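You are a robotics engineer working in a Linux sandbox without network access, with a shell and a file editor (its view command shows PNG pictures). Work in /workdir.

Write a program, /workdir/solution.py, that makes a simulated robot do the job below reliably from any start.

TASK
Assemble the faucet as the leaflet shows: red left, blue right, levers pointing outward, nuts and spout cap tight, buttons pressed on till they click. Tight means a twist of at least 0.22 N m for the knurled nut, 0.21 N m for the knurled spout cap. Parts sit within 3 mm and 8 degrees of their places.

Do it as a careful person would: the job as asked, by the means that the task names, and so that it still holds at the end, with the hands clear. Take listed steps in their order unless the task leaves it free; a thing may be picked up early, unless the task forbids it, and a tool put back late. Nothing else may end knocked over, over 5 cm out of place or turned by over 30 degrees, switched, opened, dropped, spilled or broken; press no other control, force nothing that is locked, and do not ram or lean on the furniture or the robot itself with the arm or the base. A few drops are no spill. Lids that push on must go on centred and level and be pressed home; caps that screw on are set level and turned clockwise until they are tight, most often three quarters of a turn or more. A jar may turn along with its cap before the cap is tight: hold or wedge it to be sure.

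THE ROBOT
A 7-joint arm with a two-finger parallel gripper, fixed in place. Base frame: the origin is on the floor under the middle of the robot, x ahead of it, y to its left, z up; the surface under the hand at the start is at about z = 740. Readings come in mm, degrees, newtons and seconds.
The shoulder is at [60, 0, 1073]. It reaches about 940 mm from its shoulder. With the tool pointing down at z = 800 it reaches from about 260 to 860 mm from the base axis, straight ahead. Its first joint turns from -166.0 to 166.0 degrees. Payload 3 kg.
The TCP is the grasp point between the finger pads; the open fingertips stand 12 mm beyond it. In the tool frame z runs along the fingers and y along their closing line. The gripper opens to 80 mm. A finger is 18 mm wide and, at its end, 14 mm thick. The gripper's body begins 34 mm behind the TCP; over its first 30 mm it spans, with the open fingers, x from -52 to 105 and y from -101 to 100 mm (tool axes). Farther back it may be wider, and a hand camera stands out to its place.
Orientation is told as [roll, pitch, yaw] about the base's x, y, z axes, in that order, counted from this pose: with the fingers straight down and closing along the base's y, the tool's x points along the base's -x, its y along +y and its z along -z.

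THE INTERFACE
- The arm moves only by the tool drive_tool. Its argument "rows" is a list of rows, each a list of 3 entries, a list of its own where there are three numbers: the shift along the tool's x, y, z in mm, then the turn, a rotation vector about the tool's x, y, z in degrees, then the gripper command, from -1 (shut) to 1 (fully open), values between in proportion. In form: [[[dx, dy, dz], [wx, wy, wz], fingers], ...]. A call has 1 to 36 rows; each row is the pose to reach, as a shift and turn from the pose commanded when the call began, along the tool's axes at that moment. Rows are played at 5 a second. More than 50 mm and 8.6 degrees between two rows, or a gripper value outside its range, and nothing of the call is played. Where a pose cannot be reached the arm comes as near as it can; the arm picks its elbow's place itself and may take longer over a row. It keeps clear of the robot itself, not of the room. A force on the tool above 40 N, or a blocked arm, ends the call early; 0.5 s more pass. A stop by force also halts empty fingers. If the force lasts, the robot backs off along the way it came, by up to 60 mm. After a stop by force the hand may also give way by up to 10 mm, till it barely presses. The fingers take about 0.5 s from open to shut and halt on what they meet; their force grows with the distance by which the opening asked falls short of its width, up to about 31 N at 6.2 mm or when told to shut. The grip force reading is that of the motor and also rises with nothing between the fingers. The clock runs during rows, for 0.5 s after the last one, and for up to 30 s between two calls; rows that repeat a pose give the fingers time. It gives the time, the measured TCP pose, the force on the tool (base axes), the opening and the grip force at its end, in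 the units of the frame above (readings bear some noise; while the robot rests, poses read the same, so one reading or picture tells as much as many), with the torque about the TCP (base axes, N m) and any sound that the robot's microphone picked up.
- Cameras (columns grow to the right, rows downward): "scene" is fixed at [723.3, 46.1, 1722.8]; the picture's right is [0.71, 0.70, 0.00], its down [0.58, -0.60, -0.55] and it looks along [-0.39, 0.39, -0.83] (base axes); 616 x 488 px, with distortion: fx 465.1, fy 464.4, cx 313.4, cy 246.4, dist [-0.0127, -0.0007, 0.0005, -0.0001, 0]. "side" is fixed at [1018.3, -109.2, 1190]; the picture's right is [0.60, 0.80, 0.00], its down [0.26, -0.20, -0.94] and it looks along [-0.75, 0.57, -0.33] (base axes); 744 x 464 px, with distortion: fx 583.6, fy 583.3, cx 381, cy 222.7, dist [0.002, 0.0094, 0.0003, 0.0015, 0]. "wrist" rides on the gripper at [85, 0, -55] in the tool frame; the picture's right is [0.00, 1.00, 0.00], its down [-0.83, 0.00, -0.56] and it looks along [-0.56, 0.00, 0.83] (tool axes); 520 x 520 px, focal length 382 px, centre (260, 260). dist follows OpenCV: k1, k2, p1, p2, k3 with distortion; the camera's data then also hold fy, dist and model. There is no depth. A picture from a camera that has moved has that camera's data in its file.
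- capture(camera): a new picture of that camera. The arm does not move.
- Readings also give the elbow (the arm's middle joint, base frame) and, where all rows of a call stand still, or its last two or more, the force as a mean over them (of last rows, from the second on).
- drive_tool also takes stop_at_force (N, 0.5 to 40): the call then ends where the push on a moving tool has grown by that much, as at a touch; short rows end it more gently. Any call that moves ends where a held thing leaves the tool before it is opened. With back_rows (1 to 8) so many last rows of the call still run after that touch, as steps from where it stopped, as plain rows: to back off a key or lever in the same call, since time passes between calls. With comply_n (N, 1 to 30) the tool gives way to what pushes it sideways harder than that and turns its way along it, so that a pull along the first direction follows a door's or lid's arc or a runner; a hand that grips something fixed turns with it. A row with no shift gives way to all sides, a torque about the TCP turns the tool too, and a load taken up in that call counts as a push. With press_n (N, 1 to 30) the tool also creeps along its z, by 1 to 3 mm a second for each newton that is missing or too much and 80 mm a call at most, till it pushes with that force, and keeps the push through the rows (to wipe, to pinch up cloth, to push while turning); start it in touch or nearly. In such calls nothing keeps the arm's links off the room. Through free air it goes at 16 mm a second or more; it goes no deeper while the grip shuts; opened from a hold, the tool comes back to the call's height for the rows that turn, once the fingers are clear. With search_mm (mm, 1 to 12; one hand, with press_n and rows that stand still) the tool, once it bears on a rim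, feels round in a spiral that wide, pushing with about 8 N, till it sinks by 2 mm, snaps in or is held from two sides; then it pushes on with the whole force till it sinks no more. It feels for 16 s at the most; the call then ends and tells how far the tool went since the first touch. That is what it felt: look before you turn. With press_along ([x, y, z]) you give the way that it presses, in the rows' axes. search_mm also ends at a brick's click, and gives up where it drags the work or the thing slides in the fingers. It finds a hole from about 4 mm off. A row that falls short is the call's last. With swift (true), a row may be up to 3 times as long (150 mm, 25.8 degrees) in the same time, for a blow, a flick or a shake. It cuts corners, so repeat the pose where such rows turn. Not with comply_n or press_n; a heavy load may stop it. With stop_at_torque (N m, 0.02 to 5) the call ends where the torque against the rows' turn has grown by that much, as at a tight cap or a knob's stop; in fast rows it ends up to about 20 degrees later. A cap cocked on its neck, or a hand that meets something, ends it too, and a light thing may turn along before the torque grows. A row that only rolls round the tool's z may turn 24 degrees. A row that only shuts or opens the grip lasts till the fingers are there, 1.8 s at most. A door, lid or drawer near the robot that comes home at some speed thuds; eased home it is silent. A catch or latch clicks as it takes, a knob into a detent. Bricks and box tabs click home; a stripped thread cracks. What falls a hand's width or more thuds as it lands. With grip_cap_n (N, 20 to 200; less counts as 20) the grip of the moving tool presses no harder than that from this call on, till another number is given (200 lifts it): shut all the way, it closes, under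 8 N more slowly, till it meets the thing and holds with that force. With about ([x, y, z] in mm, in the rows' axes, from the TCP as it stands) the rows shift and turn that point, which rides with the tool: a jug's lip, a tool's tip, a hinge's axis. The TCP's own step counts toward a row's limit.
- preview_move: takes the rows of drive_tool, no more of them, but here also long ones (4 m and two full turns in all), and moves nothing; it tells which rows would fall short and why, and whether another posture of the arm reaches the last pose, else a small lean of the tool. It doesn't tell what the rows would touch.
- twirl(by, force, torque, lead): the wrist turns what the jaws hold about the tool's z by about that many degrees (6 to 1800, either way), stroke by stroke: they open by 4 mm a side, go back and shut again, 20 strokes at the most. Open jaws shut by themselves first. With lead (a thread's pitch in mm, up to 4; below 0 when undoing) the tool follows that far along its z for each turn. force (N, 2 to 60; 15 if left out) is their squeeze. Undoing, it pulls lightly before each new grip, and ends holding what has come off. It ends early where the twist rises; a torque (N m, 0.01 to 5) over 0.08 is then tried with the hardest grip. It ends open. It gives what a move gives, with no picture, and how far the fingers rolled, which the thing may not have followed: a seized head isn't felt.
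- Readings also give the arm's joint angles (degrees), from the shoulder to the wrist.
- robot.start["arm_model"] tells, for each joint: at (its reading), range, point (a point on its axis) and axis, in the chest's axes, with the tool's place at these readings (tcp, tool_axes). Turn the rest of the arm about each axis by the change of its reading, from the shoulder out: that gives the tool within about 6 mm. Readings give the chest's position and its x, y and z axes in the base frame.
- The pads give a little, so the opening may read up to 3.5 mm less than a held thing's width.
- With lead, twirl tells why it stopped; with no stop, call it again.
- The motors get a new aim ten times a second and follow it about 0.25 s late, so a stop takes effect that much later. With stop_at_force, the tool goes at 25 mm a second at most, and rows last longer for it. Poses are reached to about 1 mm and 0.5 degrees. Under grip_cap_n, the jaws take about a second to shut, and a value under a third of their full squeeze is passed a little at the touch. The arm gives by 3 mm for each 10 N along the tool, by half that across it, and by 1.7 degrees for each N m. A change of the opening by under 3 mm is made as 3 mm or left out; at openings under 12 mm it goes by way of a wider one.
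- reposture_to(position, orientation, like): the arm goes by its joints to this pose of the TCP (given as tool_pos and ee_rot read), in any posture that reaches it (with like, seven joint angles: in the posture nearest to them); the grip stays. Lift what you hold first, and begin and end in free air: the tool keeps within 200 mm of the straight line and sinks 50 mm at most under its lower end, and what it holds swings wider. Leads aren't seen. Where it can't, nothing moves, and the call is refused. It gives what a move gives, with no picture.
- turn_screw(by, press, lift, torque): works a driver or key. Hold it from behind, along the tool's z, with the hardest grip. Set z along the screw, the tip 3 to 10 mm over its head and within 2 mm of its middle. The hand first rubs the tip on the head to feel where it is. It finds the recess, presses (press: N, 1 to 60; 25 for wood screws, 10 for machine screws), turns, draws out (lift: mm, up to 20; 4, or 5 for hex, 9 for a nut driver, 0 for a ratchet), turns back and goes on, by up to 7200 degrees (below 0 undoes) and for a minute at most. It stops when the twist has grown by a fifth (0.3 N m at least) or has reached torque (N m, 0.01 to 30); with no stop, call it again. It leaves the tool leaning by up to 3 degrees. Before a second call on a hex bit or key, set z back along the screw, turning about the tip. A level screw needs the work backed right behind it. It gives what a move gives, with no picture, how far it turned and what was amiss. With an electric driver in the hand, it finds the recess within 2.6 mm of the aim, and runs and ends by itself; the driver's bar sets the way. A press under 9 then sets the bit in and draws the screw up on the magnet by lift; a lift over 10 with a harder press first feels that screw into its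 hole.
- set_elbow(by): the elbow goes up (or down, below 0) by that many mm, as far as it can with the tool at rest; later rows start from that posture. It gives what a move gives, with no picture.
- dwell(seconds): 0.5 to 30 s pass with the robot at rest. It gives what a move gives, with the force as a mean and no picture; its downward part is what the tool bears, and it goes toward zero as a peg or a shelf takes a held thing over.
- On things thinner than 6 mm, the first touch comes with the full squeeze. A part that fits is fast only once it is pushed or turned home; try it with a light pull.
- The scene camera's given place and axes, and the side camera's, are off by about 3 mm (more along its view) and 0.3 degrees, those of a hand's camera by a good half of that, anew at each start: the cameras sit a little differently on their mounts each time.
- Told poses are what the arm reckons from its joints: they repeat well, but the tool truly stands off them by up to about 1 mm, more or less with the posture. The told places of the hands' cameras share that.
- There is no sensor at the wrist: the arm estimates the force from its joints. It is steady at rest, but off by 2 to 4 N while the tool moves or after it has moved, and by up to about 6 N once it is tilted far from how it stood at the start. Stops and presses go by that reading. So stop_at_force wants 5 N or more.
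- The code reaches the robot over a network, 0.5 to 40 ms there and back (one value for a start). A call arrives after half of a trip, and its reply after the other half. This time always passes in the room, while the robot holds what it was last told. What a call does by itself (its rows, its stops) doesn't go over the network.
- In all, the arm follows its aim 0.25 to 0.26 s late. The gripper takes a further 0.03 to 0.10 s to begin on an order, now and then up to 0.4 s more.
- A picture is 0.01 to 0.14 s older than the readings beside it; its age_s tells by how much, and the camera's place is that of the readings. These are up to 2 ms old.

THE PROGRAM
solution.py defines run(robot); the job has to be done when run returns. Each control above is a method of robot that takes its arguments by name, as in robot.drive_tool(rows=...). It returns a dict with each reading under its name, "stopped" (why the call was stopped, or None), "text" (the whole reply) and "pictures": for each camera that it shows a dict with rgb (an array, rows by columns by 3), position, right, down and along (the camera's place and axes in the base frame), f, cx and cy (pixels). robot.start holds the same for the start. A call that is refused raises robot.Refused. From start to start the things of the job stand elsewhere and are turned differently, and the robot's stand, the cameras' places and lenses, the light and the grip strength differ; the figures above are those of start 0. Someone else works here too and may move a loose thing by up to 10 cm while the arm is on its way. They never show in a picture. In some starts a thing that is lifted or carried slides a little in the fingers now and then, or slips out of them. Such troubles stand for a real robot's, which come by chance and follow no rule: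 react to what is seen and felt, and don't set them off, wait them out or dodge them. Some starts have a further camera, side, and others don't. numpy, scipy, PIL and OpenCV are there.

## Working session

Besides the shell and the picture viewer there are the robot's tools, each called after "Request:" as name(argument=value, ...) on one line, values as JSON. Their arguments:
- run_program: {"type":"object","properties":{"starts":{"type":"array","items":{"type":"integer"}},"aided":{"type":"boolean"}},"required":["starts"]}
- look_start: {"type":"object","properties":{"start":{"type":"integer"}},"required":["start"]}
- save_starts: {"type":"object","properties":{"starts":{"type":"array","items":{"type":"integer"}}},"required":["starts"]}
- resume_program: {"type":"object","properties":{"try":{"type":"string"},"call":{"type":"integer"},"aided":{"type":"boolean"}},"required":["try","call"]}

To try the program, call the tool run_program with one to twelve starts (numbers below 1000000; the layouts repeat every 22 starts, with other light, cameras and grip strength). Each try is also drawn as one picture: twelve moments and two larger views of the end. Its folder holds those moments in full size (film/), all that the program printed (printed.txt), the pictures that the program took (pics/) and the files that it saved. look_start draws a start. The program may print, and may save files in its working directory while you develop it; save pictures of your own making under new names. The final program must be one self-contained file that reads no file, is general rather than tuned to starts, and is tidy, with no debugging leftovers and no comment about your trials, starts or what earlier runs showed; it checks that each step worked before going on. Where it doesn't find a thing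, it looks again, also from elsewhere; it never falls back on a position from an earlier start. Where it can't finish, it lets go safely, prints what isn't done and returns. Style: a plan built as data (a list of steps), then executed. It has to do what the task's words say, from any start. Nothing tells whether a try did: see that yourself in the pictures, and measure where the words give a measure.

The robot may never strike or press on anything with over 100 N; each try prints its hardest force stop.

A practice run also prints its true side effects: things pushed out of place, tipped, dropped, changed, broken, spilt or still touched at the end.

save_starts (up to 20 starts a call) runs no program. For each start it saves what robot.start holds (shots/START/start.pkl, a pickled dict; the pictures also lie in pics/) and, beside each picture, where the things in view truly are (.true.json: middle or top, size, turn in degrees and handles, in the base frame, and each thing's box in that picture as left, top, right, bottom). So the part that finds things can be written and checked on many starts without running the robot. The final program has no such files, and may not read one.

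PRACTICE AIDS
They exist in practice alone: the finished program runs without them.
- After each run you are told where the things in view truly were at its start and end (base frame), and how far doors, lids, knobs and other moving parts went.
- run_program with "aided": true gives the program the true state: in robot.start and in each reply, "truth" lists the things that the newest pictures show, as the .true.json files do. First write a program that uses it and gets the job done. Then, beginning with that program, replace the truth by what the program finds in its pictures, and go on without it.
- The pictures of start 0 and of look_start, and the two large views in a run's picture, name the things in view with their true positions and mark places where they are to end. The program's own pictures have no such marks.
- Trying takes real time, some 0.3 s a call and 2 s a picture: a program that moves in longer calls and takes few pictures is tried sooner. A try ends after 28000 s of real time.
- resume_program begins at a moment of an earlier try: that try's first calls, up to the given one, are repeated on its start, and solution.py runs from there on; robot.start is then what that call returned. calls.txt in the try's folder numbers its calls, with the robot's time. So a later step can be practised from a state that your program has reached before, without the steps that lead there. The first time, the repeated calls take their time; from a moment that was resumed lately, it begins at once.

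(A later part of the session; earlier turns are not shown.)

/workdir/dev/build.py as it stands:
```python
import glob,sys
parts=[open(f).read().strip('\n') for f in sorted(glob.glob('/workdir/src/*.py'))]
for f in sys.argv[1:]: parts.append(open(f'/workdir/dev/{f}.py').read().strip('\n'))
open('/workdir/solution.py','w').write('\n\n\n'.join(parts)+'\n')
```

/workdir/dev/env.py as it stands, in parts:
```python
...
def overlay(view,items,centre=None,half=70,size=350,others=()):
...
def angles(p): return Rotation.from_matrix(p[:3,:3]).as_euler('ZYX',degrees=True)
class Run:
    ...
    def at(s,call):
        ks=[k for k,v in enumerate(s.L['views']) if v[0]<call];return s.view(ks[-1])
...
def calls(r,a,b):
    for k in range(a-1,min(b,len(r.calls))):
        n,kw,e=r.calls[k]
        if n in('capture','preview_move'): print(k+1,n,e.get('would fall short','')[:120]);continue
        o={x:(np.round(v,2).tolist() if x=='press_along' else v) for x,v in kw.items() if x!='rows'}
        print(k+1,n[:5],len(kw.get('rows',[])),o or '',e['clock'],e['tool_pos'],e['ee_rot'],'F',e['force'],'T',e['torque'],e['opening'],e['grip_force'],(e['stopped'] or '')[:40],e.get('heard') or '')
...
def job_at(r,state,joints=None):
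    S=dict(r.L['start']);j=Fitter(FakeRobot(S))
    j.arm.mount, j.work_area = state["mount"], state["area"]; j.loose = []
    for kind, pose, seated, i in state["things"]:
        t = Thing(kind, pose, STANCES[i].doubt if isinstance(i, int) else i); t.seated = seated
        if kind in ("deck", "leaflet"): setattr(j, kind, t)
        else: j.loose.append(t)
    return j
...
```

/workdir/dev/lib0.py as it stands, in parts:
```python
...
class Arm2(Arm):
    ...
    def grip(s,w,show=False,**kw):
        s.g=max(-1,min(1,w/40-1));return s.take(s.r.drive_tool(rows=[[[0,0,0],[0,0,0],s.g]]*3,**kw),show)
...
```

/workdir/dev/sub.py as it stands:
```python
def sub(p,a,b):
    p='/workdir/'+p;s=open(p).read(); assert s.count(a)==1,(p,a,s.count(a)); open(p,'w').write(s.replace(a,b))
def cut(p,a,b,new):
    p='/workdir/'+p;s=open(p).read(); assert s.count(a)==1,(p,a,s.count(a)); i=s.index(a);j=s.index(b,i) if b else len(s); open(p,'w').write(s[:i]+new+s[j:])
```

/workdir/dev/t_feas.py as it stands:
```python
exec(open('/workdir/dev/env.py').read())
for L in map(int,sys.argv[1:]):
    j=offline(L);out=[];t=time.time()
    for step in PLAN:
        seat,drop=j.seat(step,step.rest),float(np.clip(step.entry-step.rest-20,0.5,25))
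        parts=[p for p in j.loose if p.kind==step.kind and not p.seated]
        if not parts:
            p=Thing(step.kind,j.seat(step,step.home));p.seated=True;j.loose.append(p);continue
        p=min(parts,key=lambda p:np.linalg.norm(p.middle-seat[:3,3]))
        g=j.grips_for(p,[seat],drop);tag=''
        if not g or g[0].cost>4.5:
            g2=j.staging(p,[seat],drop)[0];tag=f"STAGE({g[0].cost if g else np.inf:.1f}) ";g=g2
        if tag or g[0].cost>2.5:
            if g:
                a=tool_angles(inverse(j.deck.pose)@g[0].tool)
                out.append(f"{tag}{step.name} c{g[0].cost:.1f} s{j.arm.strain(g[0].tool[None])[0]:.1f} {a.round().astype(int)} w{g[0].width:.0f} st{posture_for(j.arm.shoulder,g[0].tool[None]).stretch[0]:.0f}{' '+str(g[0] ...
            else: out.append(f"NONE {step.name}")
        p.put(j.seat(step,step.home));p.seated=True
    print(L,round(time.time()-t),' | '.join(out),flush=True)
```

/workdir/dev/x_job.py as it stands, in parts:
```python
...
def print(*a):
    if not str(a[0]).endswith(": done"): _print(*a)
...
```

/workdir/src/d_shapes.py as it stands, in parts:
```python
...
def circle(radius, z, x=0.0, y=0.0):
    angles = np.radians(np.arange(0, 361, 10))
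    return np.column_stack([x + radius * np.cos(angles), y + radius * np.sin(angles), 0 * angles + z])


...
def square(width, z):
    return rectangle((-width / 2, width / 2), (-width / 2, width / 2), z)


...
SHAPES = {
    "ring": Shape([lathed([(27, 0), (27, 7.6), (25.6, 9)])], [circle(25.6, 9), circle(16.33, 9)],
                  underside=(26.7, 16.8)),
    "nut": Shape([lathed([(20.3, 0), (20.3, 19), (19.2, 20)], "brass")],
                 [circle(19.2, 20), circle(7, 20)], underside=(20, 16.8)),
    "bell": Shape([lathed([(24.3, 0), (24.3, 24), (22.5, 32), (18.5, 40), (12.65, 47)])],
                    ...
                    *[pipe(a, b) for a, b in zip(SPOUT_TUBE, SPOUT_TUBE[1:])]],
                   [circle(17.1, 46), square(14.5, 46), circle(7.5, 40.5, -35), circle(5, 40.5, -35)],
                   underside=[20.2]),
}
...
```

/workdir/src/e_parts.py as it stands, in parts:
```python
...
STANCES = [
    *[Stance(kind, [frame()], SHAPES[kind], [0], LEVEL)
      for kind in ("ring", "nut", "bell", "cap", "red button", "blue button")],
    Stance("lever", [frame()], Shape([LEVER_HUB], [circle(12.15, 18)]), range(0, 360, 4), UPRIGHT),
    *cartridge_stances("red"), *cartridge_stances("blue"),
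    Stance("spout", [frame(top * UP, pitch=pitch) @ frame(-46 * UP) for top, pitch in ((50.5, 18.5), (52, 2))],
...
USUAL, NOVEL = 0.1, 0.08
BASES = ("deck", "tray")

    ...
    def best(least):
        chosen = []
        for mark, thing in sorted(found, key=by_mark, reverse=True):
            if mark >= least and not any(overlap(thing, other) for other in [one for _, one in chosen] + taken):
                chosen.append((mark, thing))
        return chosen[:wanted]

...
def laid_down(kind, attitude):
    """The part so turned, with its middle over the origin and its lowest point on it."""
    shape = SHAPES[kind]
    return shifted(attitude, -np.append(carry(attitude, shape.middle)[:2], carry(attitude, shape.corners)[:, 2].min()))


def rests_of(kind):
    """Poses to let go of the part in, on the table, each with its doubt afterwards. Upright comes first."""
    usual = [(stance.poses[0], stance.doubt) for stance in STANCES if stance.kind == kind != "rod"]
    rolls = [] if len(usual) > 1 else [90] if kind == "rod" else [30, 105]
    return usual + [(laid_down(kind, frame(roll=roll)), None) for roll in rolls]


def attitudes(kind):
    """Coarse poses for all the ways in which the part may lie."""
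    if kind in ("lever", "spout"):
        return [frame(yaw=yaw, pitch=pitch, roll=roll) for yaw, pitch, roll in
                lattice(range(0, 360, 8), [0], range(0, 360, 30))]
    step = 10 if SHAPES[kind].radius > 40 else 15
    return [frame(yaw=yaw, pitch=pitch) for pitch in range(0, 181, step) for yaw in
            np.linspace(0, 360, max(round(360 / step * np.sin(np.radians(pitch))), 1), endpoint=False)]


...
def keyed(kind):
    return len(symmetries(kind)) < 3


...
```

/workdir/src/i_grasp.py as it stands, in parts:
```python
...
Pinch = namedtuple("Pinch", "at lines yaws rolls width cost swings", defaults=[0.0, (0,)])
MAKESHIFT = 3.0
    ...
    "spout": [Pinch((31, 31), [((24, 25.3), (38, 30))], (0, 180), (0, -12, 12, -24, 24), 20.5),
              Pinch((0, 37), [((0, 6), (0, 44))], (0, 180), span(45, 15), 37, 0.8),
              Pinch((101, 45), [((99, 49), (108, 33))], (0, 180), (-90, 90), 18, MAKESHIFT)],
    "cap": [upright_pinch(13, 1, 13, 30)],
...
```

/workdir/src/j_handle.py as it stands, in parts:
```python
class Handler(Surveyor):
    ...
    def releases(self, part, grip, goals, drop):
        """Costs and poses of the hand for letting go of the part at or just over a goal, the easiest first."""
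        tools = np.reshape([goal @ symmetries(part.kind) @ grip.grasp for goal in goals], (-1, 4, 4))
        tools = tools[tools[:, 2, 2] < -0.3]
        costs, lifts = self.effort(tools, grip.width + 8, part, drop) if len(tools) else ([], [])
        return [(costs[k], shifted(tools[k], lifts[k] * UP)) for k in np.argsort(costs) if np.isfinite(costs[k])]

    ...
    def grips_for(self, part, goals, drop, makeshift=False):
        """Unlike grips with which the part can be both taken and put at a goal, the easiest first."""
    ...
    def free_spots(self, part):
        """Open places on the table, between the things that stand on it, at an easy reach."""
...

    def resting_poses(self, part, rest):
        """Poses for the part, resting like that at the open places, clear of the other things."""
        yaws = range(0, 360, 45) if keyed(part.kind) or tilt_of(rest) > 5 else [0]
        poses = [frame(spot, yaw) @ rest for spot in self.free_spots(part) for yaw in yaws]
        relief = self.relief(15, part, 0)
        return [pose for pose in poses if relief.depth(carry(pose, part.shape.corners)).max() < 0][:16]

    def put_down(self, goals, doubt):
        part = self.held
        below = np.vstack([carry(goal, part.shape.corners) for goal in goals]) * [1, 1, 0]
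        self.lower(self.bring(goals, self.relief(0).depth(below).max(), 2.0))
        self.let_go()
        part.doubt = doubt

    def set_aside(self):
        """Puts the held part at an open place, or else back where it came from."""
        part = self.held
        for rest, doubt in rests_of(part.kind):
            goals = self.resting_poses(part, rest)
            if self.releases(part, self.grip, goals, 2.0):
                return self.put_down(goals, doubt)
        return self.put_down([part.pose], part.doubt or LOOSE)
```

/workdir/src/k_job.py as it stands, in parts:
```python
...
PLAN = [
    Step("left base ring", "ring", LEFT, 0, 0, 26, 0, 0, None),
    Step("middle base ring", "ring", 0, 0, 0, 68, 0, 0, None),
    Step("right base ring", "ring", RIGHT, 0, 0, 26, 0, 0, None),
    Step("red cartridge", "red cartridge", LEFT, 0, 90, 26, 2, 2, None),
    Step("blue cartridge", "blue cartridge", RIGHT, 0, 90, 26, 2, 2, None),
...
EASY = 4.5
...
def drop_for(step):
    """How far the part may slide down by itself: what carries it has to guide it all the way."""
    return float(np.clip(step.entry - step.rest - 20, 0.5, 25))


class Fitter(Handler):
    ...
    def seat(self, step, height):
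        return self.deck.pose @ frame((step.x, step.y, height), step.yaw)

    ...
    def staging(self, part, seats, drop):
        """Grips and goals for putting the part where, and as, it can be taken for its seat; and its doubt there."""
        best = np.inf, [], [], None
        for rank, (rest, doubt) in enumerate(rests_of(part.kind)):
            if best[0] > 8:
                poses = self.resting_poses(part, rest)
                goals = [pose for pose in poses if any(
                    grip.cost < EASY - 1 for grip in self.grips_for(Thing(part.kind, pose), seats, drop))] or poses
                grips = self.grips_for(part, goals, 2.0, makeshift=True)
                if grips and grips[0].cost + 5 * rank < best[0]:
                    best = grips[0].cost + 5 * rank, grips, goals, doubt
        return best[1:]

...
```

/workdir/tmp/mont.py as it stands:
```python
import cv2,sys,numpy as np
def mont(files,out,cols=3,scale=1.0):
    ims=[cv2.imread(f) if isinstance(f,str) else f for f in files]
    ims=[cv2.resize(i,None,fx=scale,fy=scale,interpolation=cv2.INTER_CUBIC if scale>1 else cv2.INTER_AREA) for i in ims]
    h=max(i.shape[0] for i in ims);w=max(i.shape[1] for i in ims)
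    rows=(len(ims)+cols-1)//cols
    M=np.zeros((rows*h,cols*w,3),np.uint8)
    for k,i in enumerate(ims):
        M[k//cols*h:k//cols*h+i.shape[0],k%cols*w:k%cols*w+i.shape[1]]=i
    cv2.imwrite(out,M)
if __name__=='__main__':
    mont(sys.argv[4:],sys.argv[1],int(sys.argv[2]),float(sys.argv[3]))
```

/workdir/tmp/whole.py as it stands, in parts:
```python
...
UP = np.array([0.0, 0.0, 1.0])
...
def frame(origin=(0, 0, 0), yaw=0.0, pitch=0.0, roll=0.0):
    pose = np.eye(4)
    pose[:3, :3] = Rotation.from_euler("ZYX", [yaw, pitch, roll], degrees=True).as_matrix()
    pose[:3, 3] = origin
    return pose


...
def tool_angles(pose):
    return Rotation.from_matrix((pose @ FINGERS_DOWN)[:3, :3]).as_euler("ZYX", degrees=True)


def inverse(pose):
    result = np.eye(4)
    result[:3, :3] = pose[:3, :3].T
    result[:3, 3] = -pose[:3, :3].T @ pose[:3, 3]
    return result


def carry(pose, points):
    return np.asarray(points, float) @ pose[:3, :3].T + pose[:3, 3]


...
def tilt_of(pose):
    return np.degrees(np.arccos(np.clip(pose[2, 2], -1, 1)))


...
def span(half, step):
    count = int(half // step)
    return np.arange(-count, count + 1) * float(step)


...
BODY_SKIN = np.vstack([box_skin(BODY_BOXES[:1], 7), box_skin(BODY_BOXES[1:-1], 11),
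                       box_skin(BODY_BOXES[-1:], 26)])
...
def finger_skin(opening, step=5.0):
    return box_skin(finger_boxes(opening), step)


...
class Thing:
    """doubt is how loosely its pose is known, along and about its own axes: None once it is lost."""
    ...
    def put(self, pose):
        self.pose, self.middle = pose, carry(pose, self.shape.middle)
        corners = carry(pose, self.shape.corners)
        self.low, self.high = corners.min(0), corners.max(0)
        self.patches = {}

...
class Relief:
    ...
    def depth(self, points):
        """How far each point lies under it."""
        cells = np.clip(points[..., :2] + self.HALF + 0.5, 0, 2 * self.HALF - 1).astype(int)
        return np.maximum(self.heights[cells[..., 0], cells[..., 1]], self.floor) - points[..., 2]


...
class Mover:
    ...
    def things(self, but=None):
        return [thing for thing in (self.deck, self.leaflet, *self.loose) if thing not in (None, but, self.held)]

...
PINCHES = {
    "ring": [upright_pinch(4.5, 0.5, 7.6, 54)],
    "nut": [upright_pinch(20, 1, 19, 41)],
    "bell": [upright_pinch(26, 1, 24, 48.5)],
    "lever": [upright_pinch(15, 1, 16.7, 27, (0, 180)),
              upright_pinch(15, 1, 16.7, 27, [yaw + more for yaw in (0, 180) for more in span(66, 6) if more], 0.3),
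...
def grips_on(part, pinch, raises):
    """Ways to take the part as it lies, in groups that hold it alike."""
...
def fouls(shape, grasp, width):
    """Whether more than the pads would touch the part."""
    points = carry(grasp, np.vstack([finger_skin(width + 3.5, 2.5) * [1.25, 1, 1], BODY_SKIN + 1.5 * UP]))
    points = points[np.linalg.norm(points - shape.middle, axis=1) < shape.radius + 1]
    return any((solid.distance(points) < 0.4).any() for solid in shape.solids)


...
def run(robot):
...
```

```bash
cd /workdir/dev; export OMP_NUM_THREADS=1; cat > q.py <<'E'
from sub import *
cut('src/e_parts.py','def rests_of(kind):','def attitudes(','''def rests_of(kind):
    """Ways to let go of the part on the table, each with its doubt afterwards.

    The usual ones come first; then ever more tilted ones, from which it topples."""
    usual = [([stance.poses[0]], stance.doubt) for stance in STANCES if stance.kind == kind != "rod"]
    rolls = [] if len(usual) > 1 else [90] if kind == "rod" else [25, 55, 90]
    sides = (1, -1) if keyed(kind) else [1]
    return usual + [([laid_down(kind, frame(roll=side * roll)) for side in sides], None) for roll in rolls]


''')
cut('src/j_handle.py','    def resting_poses(','    def put_down(','''    def resting_poses(self, part, rests):
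        """Poses for the part, resting like that at the open places, clear of the other things."""
        yaws = range(0, 360, 45) if keyed(part.kind) or tilt_of(rests[0]) > 5 else [0]
        poses = [frame(spot, yaw) @ rest for spot in self.free_spots(part) for yaw in yaws for rest in rests]
        relief = self.relief(15, part, 0)
        return [pose for pose in poses if relief.depth(carry(pose, part.shape.corners)).max() < 0][:16 * len(rests)]

''')
sub('src/j_handle.py','''        for rest, doubt in rests_of(part.kind):
            goals = self.resting_poses(part, rest)''','''        for rests, doubt in rests_of(part.kind):
            goals = self.resting_poses(part, rests)''')
cut('src/k_job.py','        for rank, (rest, doubt) in enumerate','                grips = self.grips_for(part, goals, 2.0','''        for rank, (rests, doubt) in enumerate(rests_of(part.kind)):
            if best[0] > 3 + 5 * rank:
                poses = self.resting_poses(part, rests)
                goals = [pose for pose in poses if doubt and any(
                    grip.cost < EASY - 1 for grip in self.grips_for(Thing(part.kind, pose), seats, drop))] or poses
''')
sub('src/i_grasp.py','Pinch((101, 45), [((99, 49), (108, 33))], (0, 180), (-90, 90), 18, MAKESHIFT)],','''Pinch((47, 35), [((39, 30.6), (55, 39.7))], (0, 180), np.outer([1, -1], range(56, 95, 4)).ravel(), 20,
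                    MAKESHIFT)],''')
E
python3 q.py; cat > q.py <<'E'
from env import *
r=Run('020_start17')
m=[m for m in r.L['marks'] if m[0]=='pick'][0]
j=job_at(r,m[4]);p=[t for t in j.loose if t.kind=='spout'][0];step=PLAN[13]
def tell():
    t=time.time();grips,goals,doubt=j.staging(p,[j.seat(step,step.rest)],drop_for(step))
    print(round(time.time()-t),doubt,len(goals),goals and tilt_of(goals[0]))
    for g in grips[:2]:
        c,rel=j.releases(p,g,goals,2.0)[0]
        print('  ',round(g.cost,1),g.grasp[:3,3],'pick',tool_angles(g.tool),g.tool[:3,3],'rel',tool_angles(rel),rel[:3,3],c)
tell()
for yaw in(0,90,200):
  for s in(1,-1):
    p.put(frame([500,-300,740],yaw)@laid_down('spout',frame(pitch=7,roll=92.5*s)));tell()
E
python3 q.py
```

```text
Still running in the background as job /tmp/bash_jobs.1000/51ada4799ebb (pid 20863).
```

```bash
cat /tmp/bash_jobs.1000/51ada4799ebb/stdout /tmp/bash_jobs.1000/51ada4799ebb/stderr; kill -- -$(cat /tmp/bash_jobs.1000/51ada4799ebb/pid); cd /workdir/dev; export OMP_NUM_THREADS=1; cat > q.py <<'E'
from env import *
import cProfile,pstats
r=Run('020_start17')
m=[m for m in r.L['marks'] if m[0]=='pick'][0]
j=job_at(r,m[4]);p=[t for t in j.loose if t.kind=='spout'][0];step=PLAN[13]
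def tell():
    t=time.time();grips,goals,doubt=j.staging(p,[j.seat(step,step.rest)],drop_for(step))
    print(round(time.time()-t),doubt,len(goals),goals and tilt_of(goals[0]),flush=True)
    for g in grips[:2]:
        c,rel=j.releases(p,g,goals,2.0)[0]
        print('  ',round(g.cost,1),g.grasp[:3,3],'pick',tool_angles(g.tool),g.tool[:3,3],'rel',tool_angles(rel),rel[:3,3],c)
cProfile.run('tell()','/tmp/prof');pstats.Stats('/tmp/prof').sort_stats('cumtime').print_stats(16)
E
timeout 500 python3 q.py | cut -c1-170
```

```text
71 None 32 55.00000000000001
   5.8 [45.28  7.17 35.04] pick [ 84.48 -10.94  -4.09] [ 639.41 -476.78  774.57] rel [155.19  16.81  25.37] [593.05 199.3  782.72] 0.0
   5.9 [45.28  7.17 35.04] pick [-95.52  10.94   4.09] [ 639.41 -476.78  774.57] rel [-24.81 -16.81 -25.37] [668.04 149.27 782.72] 0.08322086524921851
Fri Dec 25 21:50:30 2026    /tmp/prof

         49229304 function calls (49229099 primitive calls) in 71.485 seconds

   Ordered by: cumulative time
   List reduced from 292 to 16 due to restriction <16>

   ncalls  tottime  percall  cumtime  percall filename:lineno(function)
        1    0.000    0.000   71.514   71.514 {built-in method builtins.exec}
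        1    0.000    0.000   71.514   71.514 <string>:1(<module>)
        1    0.000    0.000   71.514   71.514 /workdir/dev/q.py:6(tell)
        1    0.051    0.051   71.499   71.499 /workdir/tmp/whole.py:1700(staging)
       19    0.208    0.011   62.250    3.276 /workdir/tmp/whole.py:1461(grips_for)
    24606    0.297    0.000   27.537    0.001 /workdir/tmp/whole.py:1441(approaches)
    36089    0.439    0.000   26.120    0.001 /workdir/tmp/whole.py:1053(rise)
    44560    4.958    0.000   21.318    0.000 /workdir/tmp/whole.py:173(posture_for)
    36089    2.291    0.000   19.555    0.001 /workdir/tmp/whole.py:232(link_points)
     4866    0.033    0.000   16.282    0.003 {built-in method builtins.sum}
    85791    2.793    0.000   14.848    0.000 /workdir/tmp/whole.py:1358(grips_on)
     5556    0.468    0.000   14.297    0.003 /workdir/tmp/whole.py:1384(fouls)
     5346    0.195    0.000   14.124    0.003 /workdir/tmp/whole.py:1422(effort)
    28363    0.030    0.000   13.237    0.000 {built-in method builtins.any}
    40228    0.101    0.000   13.204    0.000 /workdir/tmp/whole.py:1388(<genexpr>)
    34672    7.652    0.000   13.009    0.000 /workdir/tmp/whole.py:460(distance)
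```

```bash
cd /workdir/dev; export OMP_NUM_THREADS=1; cat > q.py <<'E'
from env import *
p=Thing('spout',frame([500,-300,740])@laid_down('spout',frame(pitch=7,roll=92.5)))
print(carry(p.pose,[[0,0,23],[47,0,35],[83,0,52],[108,0,33]]),[round(carry(p.pose,s.corners)[:,2].min()-740,1) for s in p.shape.solids])
def low(tool,op): return carry(tool,np.vstack([finger_skin(round(op)),BODY_SKIN+2*UP]))[:,2].min()-740
G=[g for g in grips_on(p,PINCHES['spout'][2],(0,4,7.5)) if low(g.tool[0],g.opening)>0]
print(len(G));G=[g for g in G if not fouls(p.shape,g.grasp,g.width) and not fouls(p.shape,g.grasp,g.opening-6)];print(len(G))
for pitch in(0,-15,-30,-45):
  for roll in(0,10,20,30,40):
    goal=frame([0,0,740])@laid_down('spout',frame(pitch=pitch,roll=roll))
    ok=[(g.cost,g) for g in G if low(goal@g.grasp,28)>0 and (goal@g.grasp)[2,2]<-0.3]
    if ok:
        g=min(ok,key=by_mark)[1];print(pitch,roll,len(ok),round(g.cost,1),tool_angles(g.tool[0]),tool_angles(goal@g.grasp),carry(inverse(g.grasp),[47,0,35]))
E
timeout 500 python3 q.py | cut -c1-170
```

```text
[[ 463.31 -292.82  762.02]
 [ 509.9  -304.81  755.78]
 [ 545.54 -321.79  750.65]
 [ 570.46 -302.81  748.43]] [np.float64(2.6), np.float64(2.4), np.float64(18.0), np.float64(7.0), np.float64(2.9), np.float64(1.2), np.float64(0.3), np.float64(0.0)]
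5657
3324
0 20 52 4.3 [-19.82  35.48  20.48] [-33.18  -6.79 -42.52] [-4.95  0.12  6.49]
0 30 415 3.8 [-26.61  26.7    9.66] [-30.23 -11.18 -41.85] [-2.09  0.13  4.07]
0 40 1090 3.5 [150.52 -11.93  -4.76] [156.78  18.68  38.91] [ 0.32 -0.13  1.43]
-15 0 8 5.2 [-11.84  49.29  25.9 ] [-45.39 -20.21 -46.16] [-9.11  0.12  7.03]
-15 10 155 4.1 [-21.84  46.34  12.54] [-45.55 -20.65 -44.78] [-3.35  0.13  3.1 ]
-15 20 606 3.7 [-29.44  36.94   0.86] [-41.67 -24.27 -45.4 ] [-0.49  0.13  0.62]
-15 30 1322 3.3 [-29.8   12.69   0.7 ] [-23.76 -36.06 -46.04] [-0.01  0.13  0.13]
-15 40 1989 3.2 [150.07  -1.95  -0.69] [161.11  40.39  40.36] [ 0.01 -0.13 -0.13]
-30 0 310 3.5 [150.4  -26.94  -0.77] [145.38  53.78  58.76] [ 0.27 -0.13  0.5 ]
-30 10 696 3.4 [150.26 -16.94  -0.72] [154.54  54.7   57.74] [-0.02 -0.13 -0.11]
-30 20 1129 3.2 [150.13  -6.94  -0.69] [162.56  57.03  55.7 ] [ 0.   -0.13 -0.13]
-30 30 1559 3.2 [150.07  -1.95  -0.69] [161.93  57.53  46.5 ] [ 0.01 -0.13 -0.13]
-30 40 1965 3.2 [150.07  -1.95  -0.69] [154.99  54.33  32.1 ] [ 0.01 -0.13 -0.13]
-45 0 386 3.5 [150.4  -26.94  -0.77] [127.86  64.84  38.53] [ 0.27 -0.13  0.5 ]
-45 10 684 3.4 [150.27 -17.69  -0.72] [138.44  66.86  39.75] [ 0.02 -0.13  0.13]
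-45 20 1003 3.3 [150.19 -11.94  -0.7 ] [141.61  66.91  34.03] [-0.01 -0.13 -0.13]
-45 30 1301 3.2 [150.13  -6.94  -0.69] [142.01  66.88  25.7 ] [ 0.   -0.13 -0.13]
-45 40 1613 3.2 [150.07  -1.95  -0.69] [140.6   67.14  15.73] [ 0.01 -0.13 -0.13]
```

```bash
cd /workdir/dev; export OMP_NUM_THREADS=1; cat > q.py <<'E'
from sub import *
cut('src/e_parts.py','    rolls = [] if len(usual) > 1','def attitudes(','''    tilts = [] if len(usual) > 1 else TOPPLING_TILTS.get(kind, [(0, 25), (0, 55), (0, 90)])
    sides = (1, -1) if keyed(kind) else [1]
    return usual + [([laid_down(kind, frame(pitch=pitch, roll=side * roll)) for side in sides], None)
                    for pitch, roll in tilts]


''')
sub('src/e_parts.py','BASES = (','TOPPLING_TILTS = {"rod": [(0, 90)], "spout": [(-15, 18), (-15, 30), (7, 92)]}\nBASES = (')
sub('src/i_grasp.py','range(56, 95, 4)','range(60, 121, 6)')
E
python3 q.py; cd ..; python3 dev/build.py tail x_resume
```

```text
(no output)
```

Request:
resume_program(try="018_start17", call=734, aided=true)

```text
start 17: the program ran to its end; ended at 1755 s after 224 calls; force stops 0; side effects: none; picture: runs/022_start17/film.png
truly, at the start (base frame, mm): base ring middle [365.0, 45.0, 744.0], turned 79.0 degrees; base ring middle [570.0, 80.0, 744.0], turned 138.0 degrees; base ring middle [366.0, 152.0, 744.0], turned -118.0 degrees; red cartridge middle [699.0, -223.0, 780.0], turned -153.0 degrees; bell cover middle [460.0, 165.0, 763.0], turned 85.0 degrees; lever handle middle [519.0, -109.0, 749.0], turned -99.0 degrees; blue cartridge middle [766.0, -419.0, 780.0], turned 76.0 degrees; bell cover middle [725.0, 42.0, 763.0], turned 15.0 degrees; lever handle middle [736.0, 172.0, 749.0], turned -20.0 degrees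; spout middle [581.0, -535.0, 777.0], turned -88.0 degrees; lift rod middle [566.0, -437.0, 790.0], turned -88.0 degrees; knurled nut middle [356.0, -27.0, 750.0], turned -92.0 degrees; red button middle [346.0, -341.0, 746.0], turned 31.0 degrees; knurled nut middle [594.0, 236.0, 750.0], turned 6.0 degrees; blue button middle [439.0, -401.0, 746.0], turned 78.0 degrees; knurled spout cap middle [428.0, -583.0, 750.0], turned 63.0 degrees
truly, at the end (base frame, mm): base ring middle [585.0, -150.0, 816.0], turned 40.0 degrees; base ring middle [585.0, -48.0, 816.0], turned -2.0 degrees; base ring middle [585.0, -252.0, 816.0], turned -179.0 degrees; bell cover middle [585.0, -252.0, 844.0], turned 24.0 degrees; lever handle middle [585.0, -25.0, 877.0], turned 90.0 degrees; bell cover middle [585.0, -48.0, 844.0], turned 25.0 degrees; lever handle middle [584.0, -275.0, 877.0], turned -90.0 degrees; spout middle [651.0, 117.0, 762.0], turned 101.0 degrees; lift rod middle [564.0, -436.0, 790.0], turned -89.0 degrees; red button middle [585.0, -48.0, 893.0], turned 11.0 degrees; blue button middle [585.0, -252.0, 893.0], turned 19.0 degrees; knurled spout cap middle [428.0, -583.0, 750.0], turned 63.0 degrees; leaflet middle [895.0, -76.0, 873.0], turned -90.0 degrees
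[22]   hunted spout [ 6. 15. 33.] tilt 94.0
[35]   saw spout 0.54 [-0.5  3.6 -0.7]
[70]   hunted spout [ -3. -12.   5.] tilt 93.0
[118]   saw spout 0.34 [3.7 0.8 2.1]
[118]   hunted spout [-1.  4. -3.] tilt 20.0
   [138] drive: stopped in row 12: the held thing left the tool; the command heard=thud pos=[590.4, -7.7, 948.9] op=0.0
spout: the arm was stopped on its way: stopped in row 12: the held thing left the tool; the commanded pose is now the measured one
[161]   saw spout 0.27 [0. 0. 0.]
[161]   hunted spout [  97.  131. -124.] tilt 171.0
spout: there is no way to take the spout
spout: there is no way to take the spout
spout: there is no way to take the spout
spout: there is no way to take the spout
spout: there is no way to take the spout
spout: there is no way to take the spout
spout: there is no way to take the spout
Traceback (most recent call last):
  File "solution.py", line 1915, in run
    try: body(_Proxy(robot))
         ~~~~^^^^^^^^^^^^^^^
  File "solution.py", line 1981, in body
    j.carry_out(step); note(step.name)
    ~~~~~~~~~~~^^^^^^
  File "solution.py", line 1676, in carry_out
    raise Trouble(f"{ATTEMPTS} attempts failed")
<run_path>.Trouble: 8 attempts failed

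real 1903 cpu 1590 calls 224 pics 45
```

```bash
cd /workdir/dev; export OMP_NUM_THREADS=1; cat > q.py <<'E'
from env import *
r=Run('022_start17')
last=None
for k in range(34,142):
    n,kw,e=r.calls[k]
    if n=='drive_tool' and (e['opening']<45 or last and last<45): print(k+1,e['tool_pos'],e['ee_rot'],e['opening'],e['grip_force'],[(o['centre'],o['yaw'],o['tilt']) for o in e.get('truth') or [] if 'spout'== o['name']])
    if n=='drive_tool': last=e['opening']
ms=[m for m in r.L['marks'] if m[0]=='recognise' and m[1]>160]
ims=[overlay(r.at(c),[(SHAPES['spout'],ms[-1][4])],np.array([651,117,762.]),200,400) for c in(159,165,170)]
print([(o['centre'],o['yaw'],o['tilt']) for o in r.at(165).truth if 'spout'== o['name']],angles(ms[-1][4]))
cv2.imwrite('/workdir/tmp/a.png',np.hstack(ims))
E
python3 q.py
```

```text
36 [636.4, -477.5, 816.3] [-4.3, -11.2, 84.6] 31.6 0.1 [([639.0, -466.0, 771.0], -85.0, 93)]
37 [639.8, -476.4, 774.3] [-3.6, -10.8, 84.5] 31.6 0.3 [([639.0, -466.0, 771.0], -85.0, 93)]
38 [639.8, -476.5, 774.5] [-3.7, -10.8, 84.5] 19.8 24.3 [([640.0, -466.0, 771.0], -84.0, 93)]
39 [639.4, -476.2, 799.4] [-3.6, -10.8, 84.5] 19.8 23.7 [([640.0, -466.0, 795.0], -84.0, 93)]
40 [639.5, -476.2, 823.9] [-3.6, -10.8, 84.5] 19.8 23.9 [([640.0, -466.0, 820.0], -84.0, 93)]
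42 [589.5, 96.0, 922.3] [38.4, 32.9, 35.3] 19.6 23.9 [([592.0, 103.0, 914.0], -24.0, 39)]
43 [584.2, 193.1, 813.2] [45.8, 40.0, 26.9] 19.6 24.4 [([587.0, 200.0, 805.0], -35.0, 34)]
46 [583.8, 192.3, 802.4] [45.7, 40.0, 27.3] 19.6 24.0 [([586.0, 199.0, 794.0], -34.0, 34)]
47 [583.7, 192.4, 797.4] [45.8, 39.8, 27.0] 19.6 23.5 [([586.0, 199.0, 789.0], -35.0, 34)]
48 [583.7, 192.5, 797.5] [45.4, 40.2, 26.7] 27.6 0.1 [([563.0, 203.0, 756.0], -178.0, 93)]
49 [581.2, 177.2, 833.4] [45.4, 40.2, 26.7] 27.6 0.0 [([563.0, 203.0, 756.0], -178.0, 93)]
51 [624.3, 210.7, 936.1] [-0.1, 34.3, 18.7] 27.6 0.0 [([563.0, 203.0, 756.0], -178.0, 93)]
52 [624.3, 210.6, 936.1] [-0.1, 34.3, 18.7] 79.6 0.1 [([563.0, 203.0, 756.0], -178.0, 93)]
84 [553.5, 212.6, 793.0] [-20.4, -2.4, 5.7] 31.6 0.0 [([563.0, 203.0, 756.0], -178.0, 93)]
85 [555.4, 200.9, 763.5] [-20.4, -2.4, 5.7] 31.6 0.0 [([563.0, 203.0, 756.0], -178.0, 93)]
86 [555.3, 200.8, 763.4] [-20.5, -2.4, 5.8] 19.8 23.3 [([563.0, 200.0, 756.0], -167.0, 92)]
87 [554.7, 200.6, 788.3] [-20.4, -2.4, 5.7] 19.6 24.2 [([562.0, 200.0, 781.0], -168.0, 92)]
88 [554.7, 200.8, 813.2] [-20.4, -2.3, 5.8] 19.6 23.6 [([563.0, 200.0, 806.0], -168.0, 92)]
90 [585.5, 191.9, 813.7] [48.2, 42.7, 33.4] 19.6 24.0 [([584.0, 199.0, 804.0], -44.0, 24)]
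93 [584.8, 190.7, 802.5] [48.6, 43.1, 33.2] 19.6 24.3 [([583.0, 198.0, 793.0], -45.0, 24)]
94 [585.1, 192.0, 802.9] [48.0, 42.8, 33.3] 19.6 24.2 [([584.0, 199.0, 794.0], -44.0, 24)]
95 [585.2, 191.7, 796.9] [48.6, 42.7, 33.8] 19.6 23.4 [([584.0, 199.0, 788.0], -45.0, 24)]
96 [585.2, 191.8, 796.9] [48.2, 43.2, 33.5] 27.6 0.1 [([570.0, 195.0, 765.0], -59.0, 19)]
97 [583.5, 176.5, 832.3] [48.2, 43.1, 33.5] 27.6 0.1 [([570.0, 194.0, 765.0], -59.0, 19)]
99 [623.7, 210.9, 935.9] [-0.2, 34.2, 18.6] 27.6 0.0 [([570.0, 194.0, 765.0], -59.0, 19)]
100 [623.7, 210.8, 936.0] [-0.2, 34.2, 18.6] 79.6 0.1 [([570.0, 194.0, 765.0], -59.0, 19)]
134 [600.0, 210.9, 781.8] [-0.1, 6.1, 30.2] 37.6 24.1 [([570.0, 194.0, 765.0], -59.0, 19)]
135 [599.0, 211.2, 806.4] [-0.1, 6.0, 30.2] 37.6 24.5 [([571.0, 195.0, 781.0], -59.0, 32)]
136 [599.9, 210.2, 832.1] [-0.1, 6.1, 30.3] 37.6 23.7 [([576.0, 197.0, 797.0], -59.0, 47)]
138 [590.4, -7.7, 948.9] [0.2, 17.3, 12.1] 0.0 18.7 [([660.0, 94.0, 772.0], 110.0, 132)]
[([651.0, 117.0, 762.0], 101.0, 171)] [-169.5    -8.58 -178.56]
```

View /workdir/tmp/a.png

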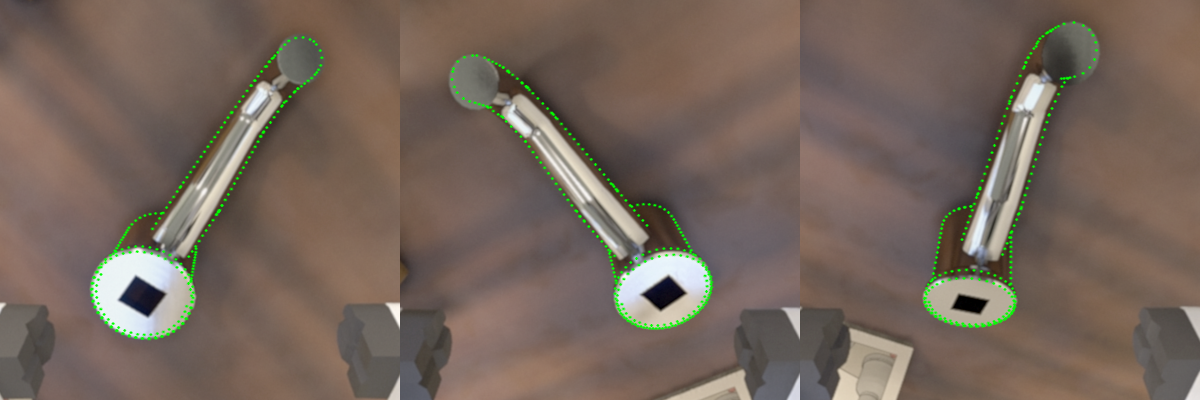

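```bash
cd /workdir/dev; export OMP_NUM_THREADS=1; cat > q.py <<'E'
from sub import *
sub('src/i_grasp.py','''              Pinch((0, 37), [((0, 6), (0, 44))], (0, 180), span(45, 15), 37, 0.8),
''','')
sub('src/e_parts.py','[(-15, 18), (-15, 30), (7, 92)]','[(-15, 12), (-15, 20), (7, 92), (0, 122)]')
sub('src/d_shapes.py','[circle(17.1, 46), square(14.5, 46), circle(7.5, 40.5, -35), circle(5, 40.5, -35)],\n                   underside=[20.2]),','[circle(17.1, 46), square(14.5, 46), square(14.5, 0), circle(7.5, 40.5, -35),\n                    circle(5, 40.5, -35)], underside=[20.2]),')
E
python3 q.py; (python3 t_feas.py 0 1 2 3 4 5 6 7 8 9 10 > ../tmp/f1.txt 2>&1 &); timeout 560 python3 t_feas.py 11 12 13 14 15 16 17 18 19 20 21 > ../tmp/f2.txt 2>&1; cat ../tmp/f1.txt ../tmp/f2.txt
```

```text
0 10 red cartridge c2.7 s0.0 [98  5  0] w12 st584 | left lever c2.5 s0.5 [18  0  0] w27 st699 | spout c4.1 s0.3 [78 -1  0] w20 st688
1 35 STAGE(4.8) right lever c3.9 s0.5 [-112   40    0] w27 st701
2 7 
3 6 
4 8 red button c2.8 s0.8 [ 81 -15   0] w19 st537 | spout c3.2 s0.1 [147 -19 -13] w20 st674
5 16 STAGE(5.5) left bell cover c5.1 s1.4 [-77  35   0] w48 st714 | spout c2.9 s0.0 [73 -5 23] w20 st527
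6 6 
7 6 
8 8 left lever c4.4 s0.2 [56 10  0] w27 st682
9 6 left bell cover c3.6 s0.8 [100 -15   0] w48 st520
10 6 left base ring c3.2 s0.4 [-150   40    0] w54 st361 | right bell cover c2.8 s0.6 [84 -5  0] w48 st467
11 8 spout c2.8 s0.0 [61 -5 23] w20 st543
12 8 middle base ring c4.0 s0.8 [107 -25   0] w54 st704 | left lever c3.1 s0.3 [-137   45    0] w27 st497
13 8 left base ring c2.5 s0.5 [ 88 -10   0] w54 st545
14 45 left bell cover c3.3 s0.6 [ 92 -15   0] w48 st548 | STAGE(5.6) left lever c2.5 s0.3 [-93 -25   0] w27 st677 | spout c2.6 s0.1 [126 -14  12] w20 st669
15 6 
16 56 left base ring c3.9 s0.8 [ 78 -20   0] w54 st573 | STAGE(inf) left lever c11.5 s1.4 [88 10  0] w10 st716 [ 24.  12. -10.]
17 89 STAGE(inf) left lever c12.0 s2.3 [-89  25   0] w72 st470 [ 24.  12. -10.] | spout c2.9 s0.3 [ 78 -14  24] w20 st688
18 19 left nut c2.7 s0.2 [-150   30    0] w41 st430
19 12 right base ring c2.7 s0.6 [140 -25   0] w54 st698
20 32 STAGE(6.4) left base ring c6.4 s1.3 [-88  20   0] w54 st547 (0, 15, 0)
21 12 spout c2.6 s0.1 [ 67 -14  24] w20 st671
```

```bash
cd /workdir; python3 dev/build.py tail x_job
```

```text
(no output)
```

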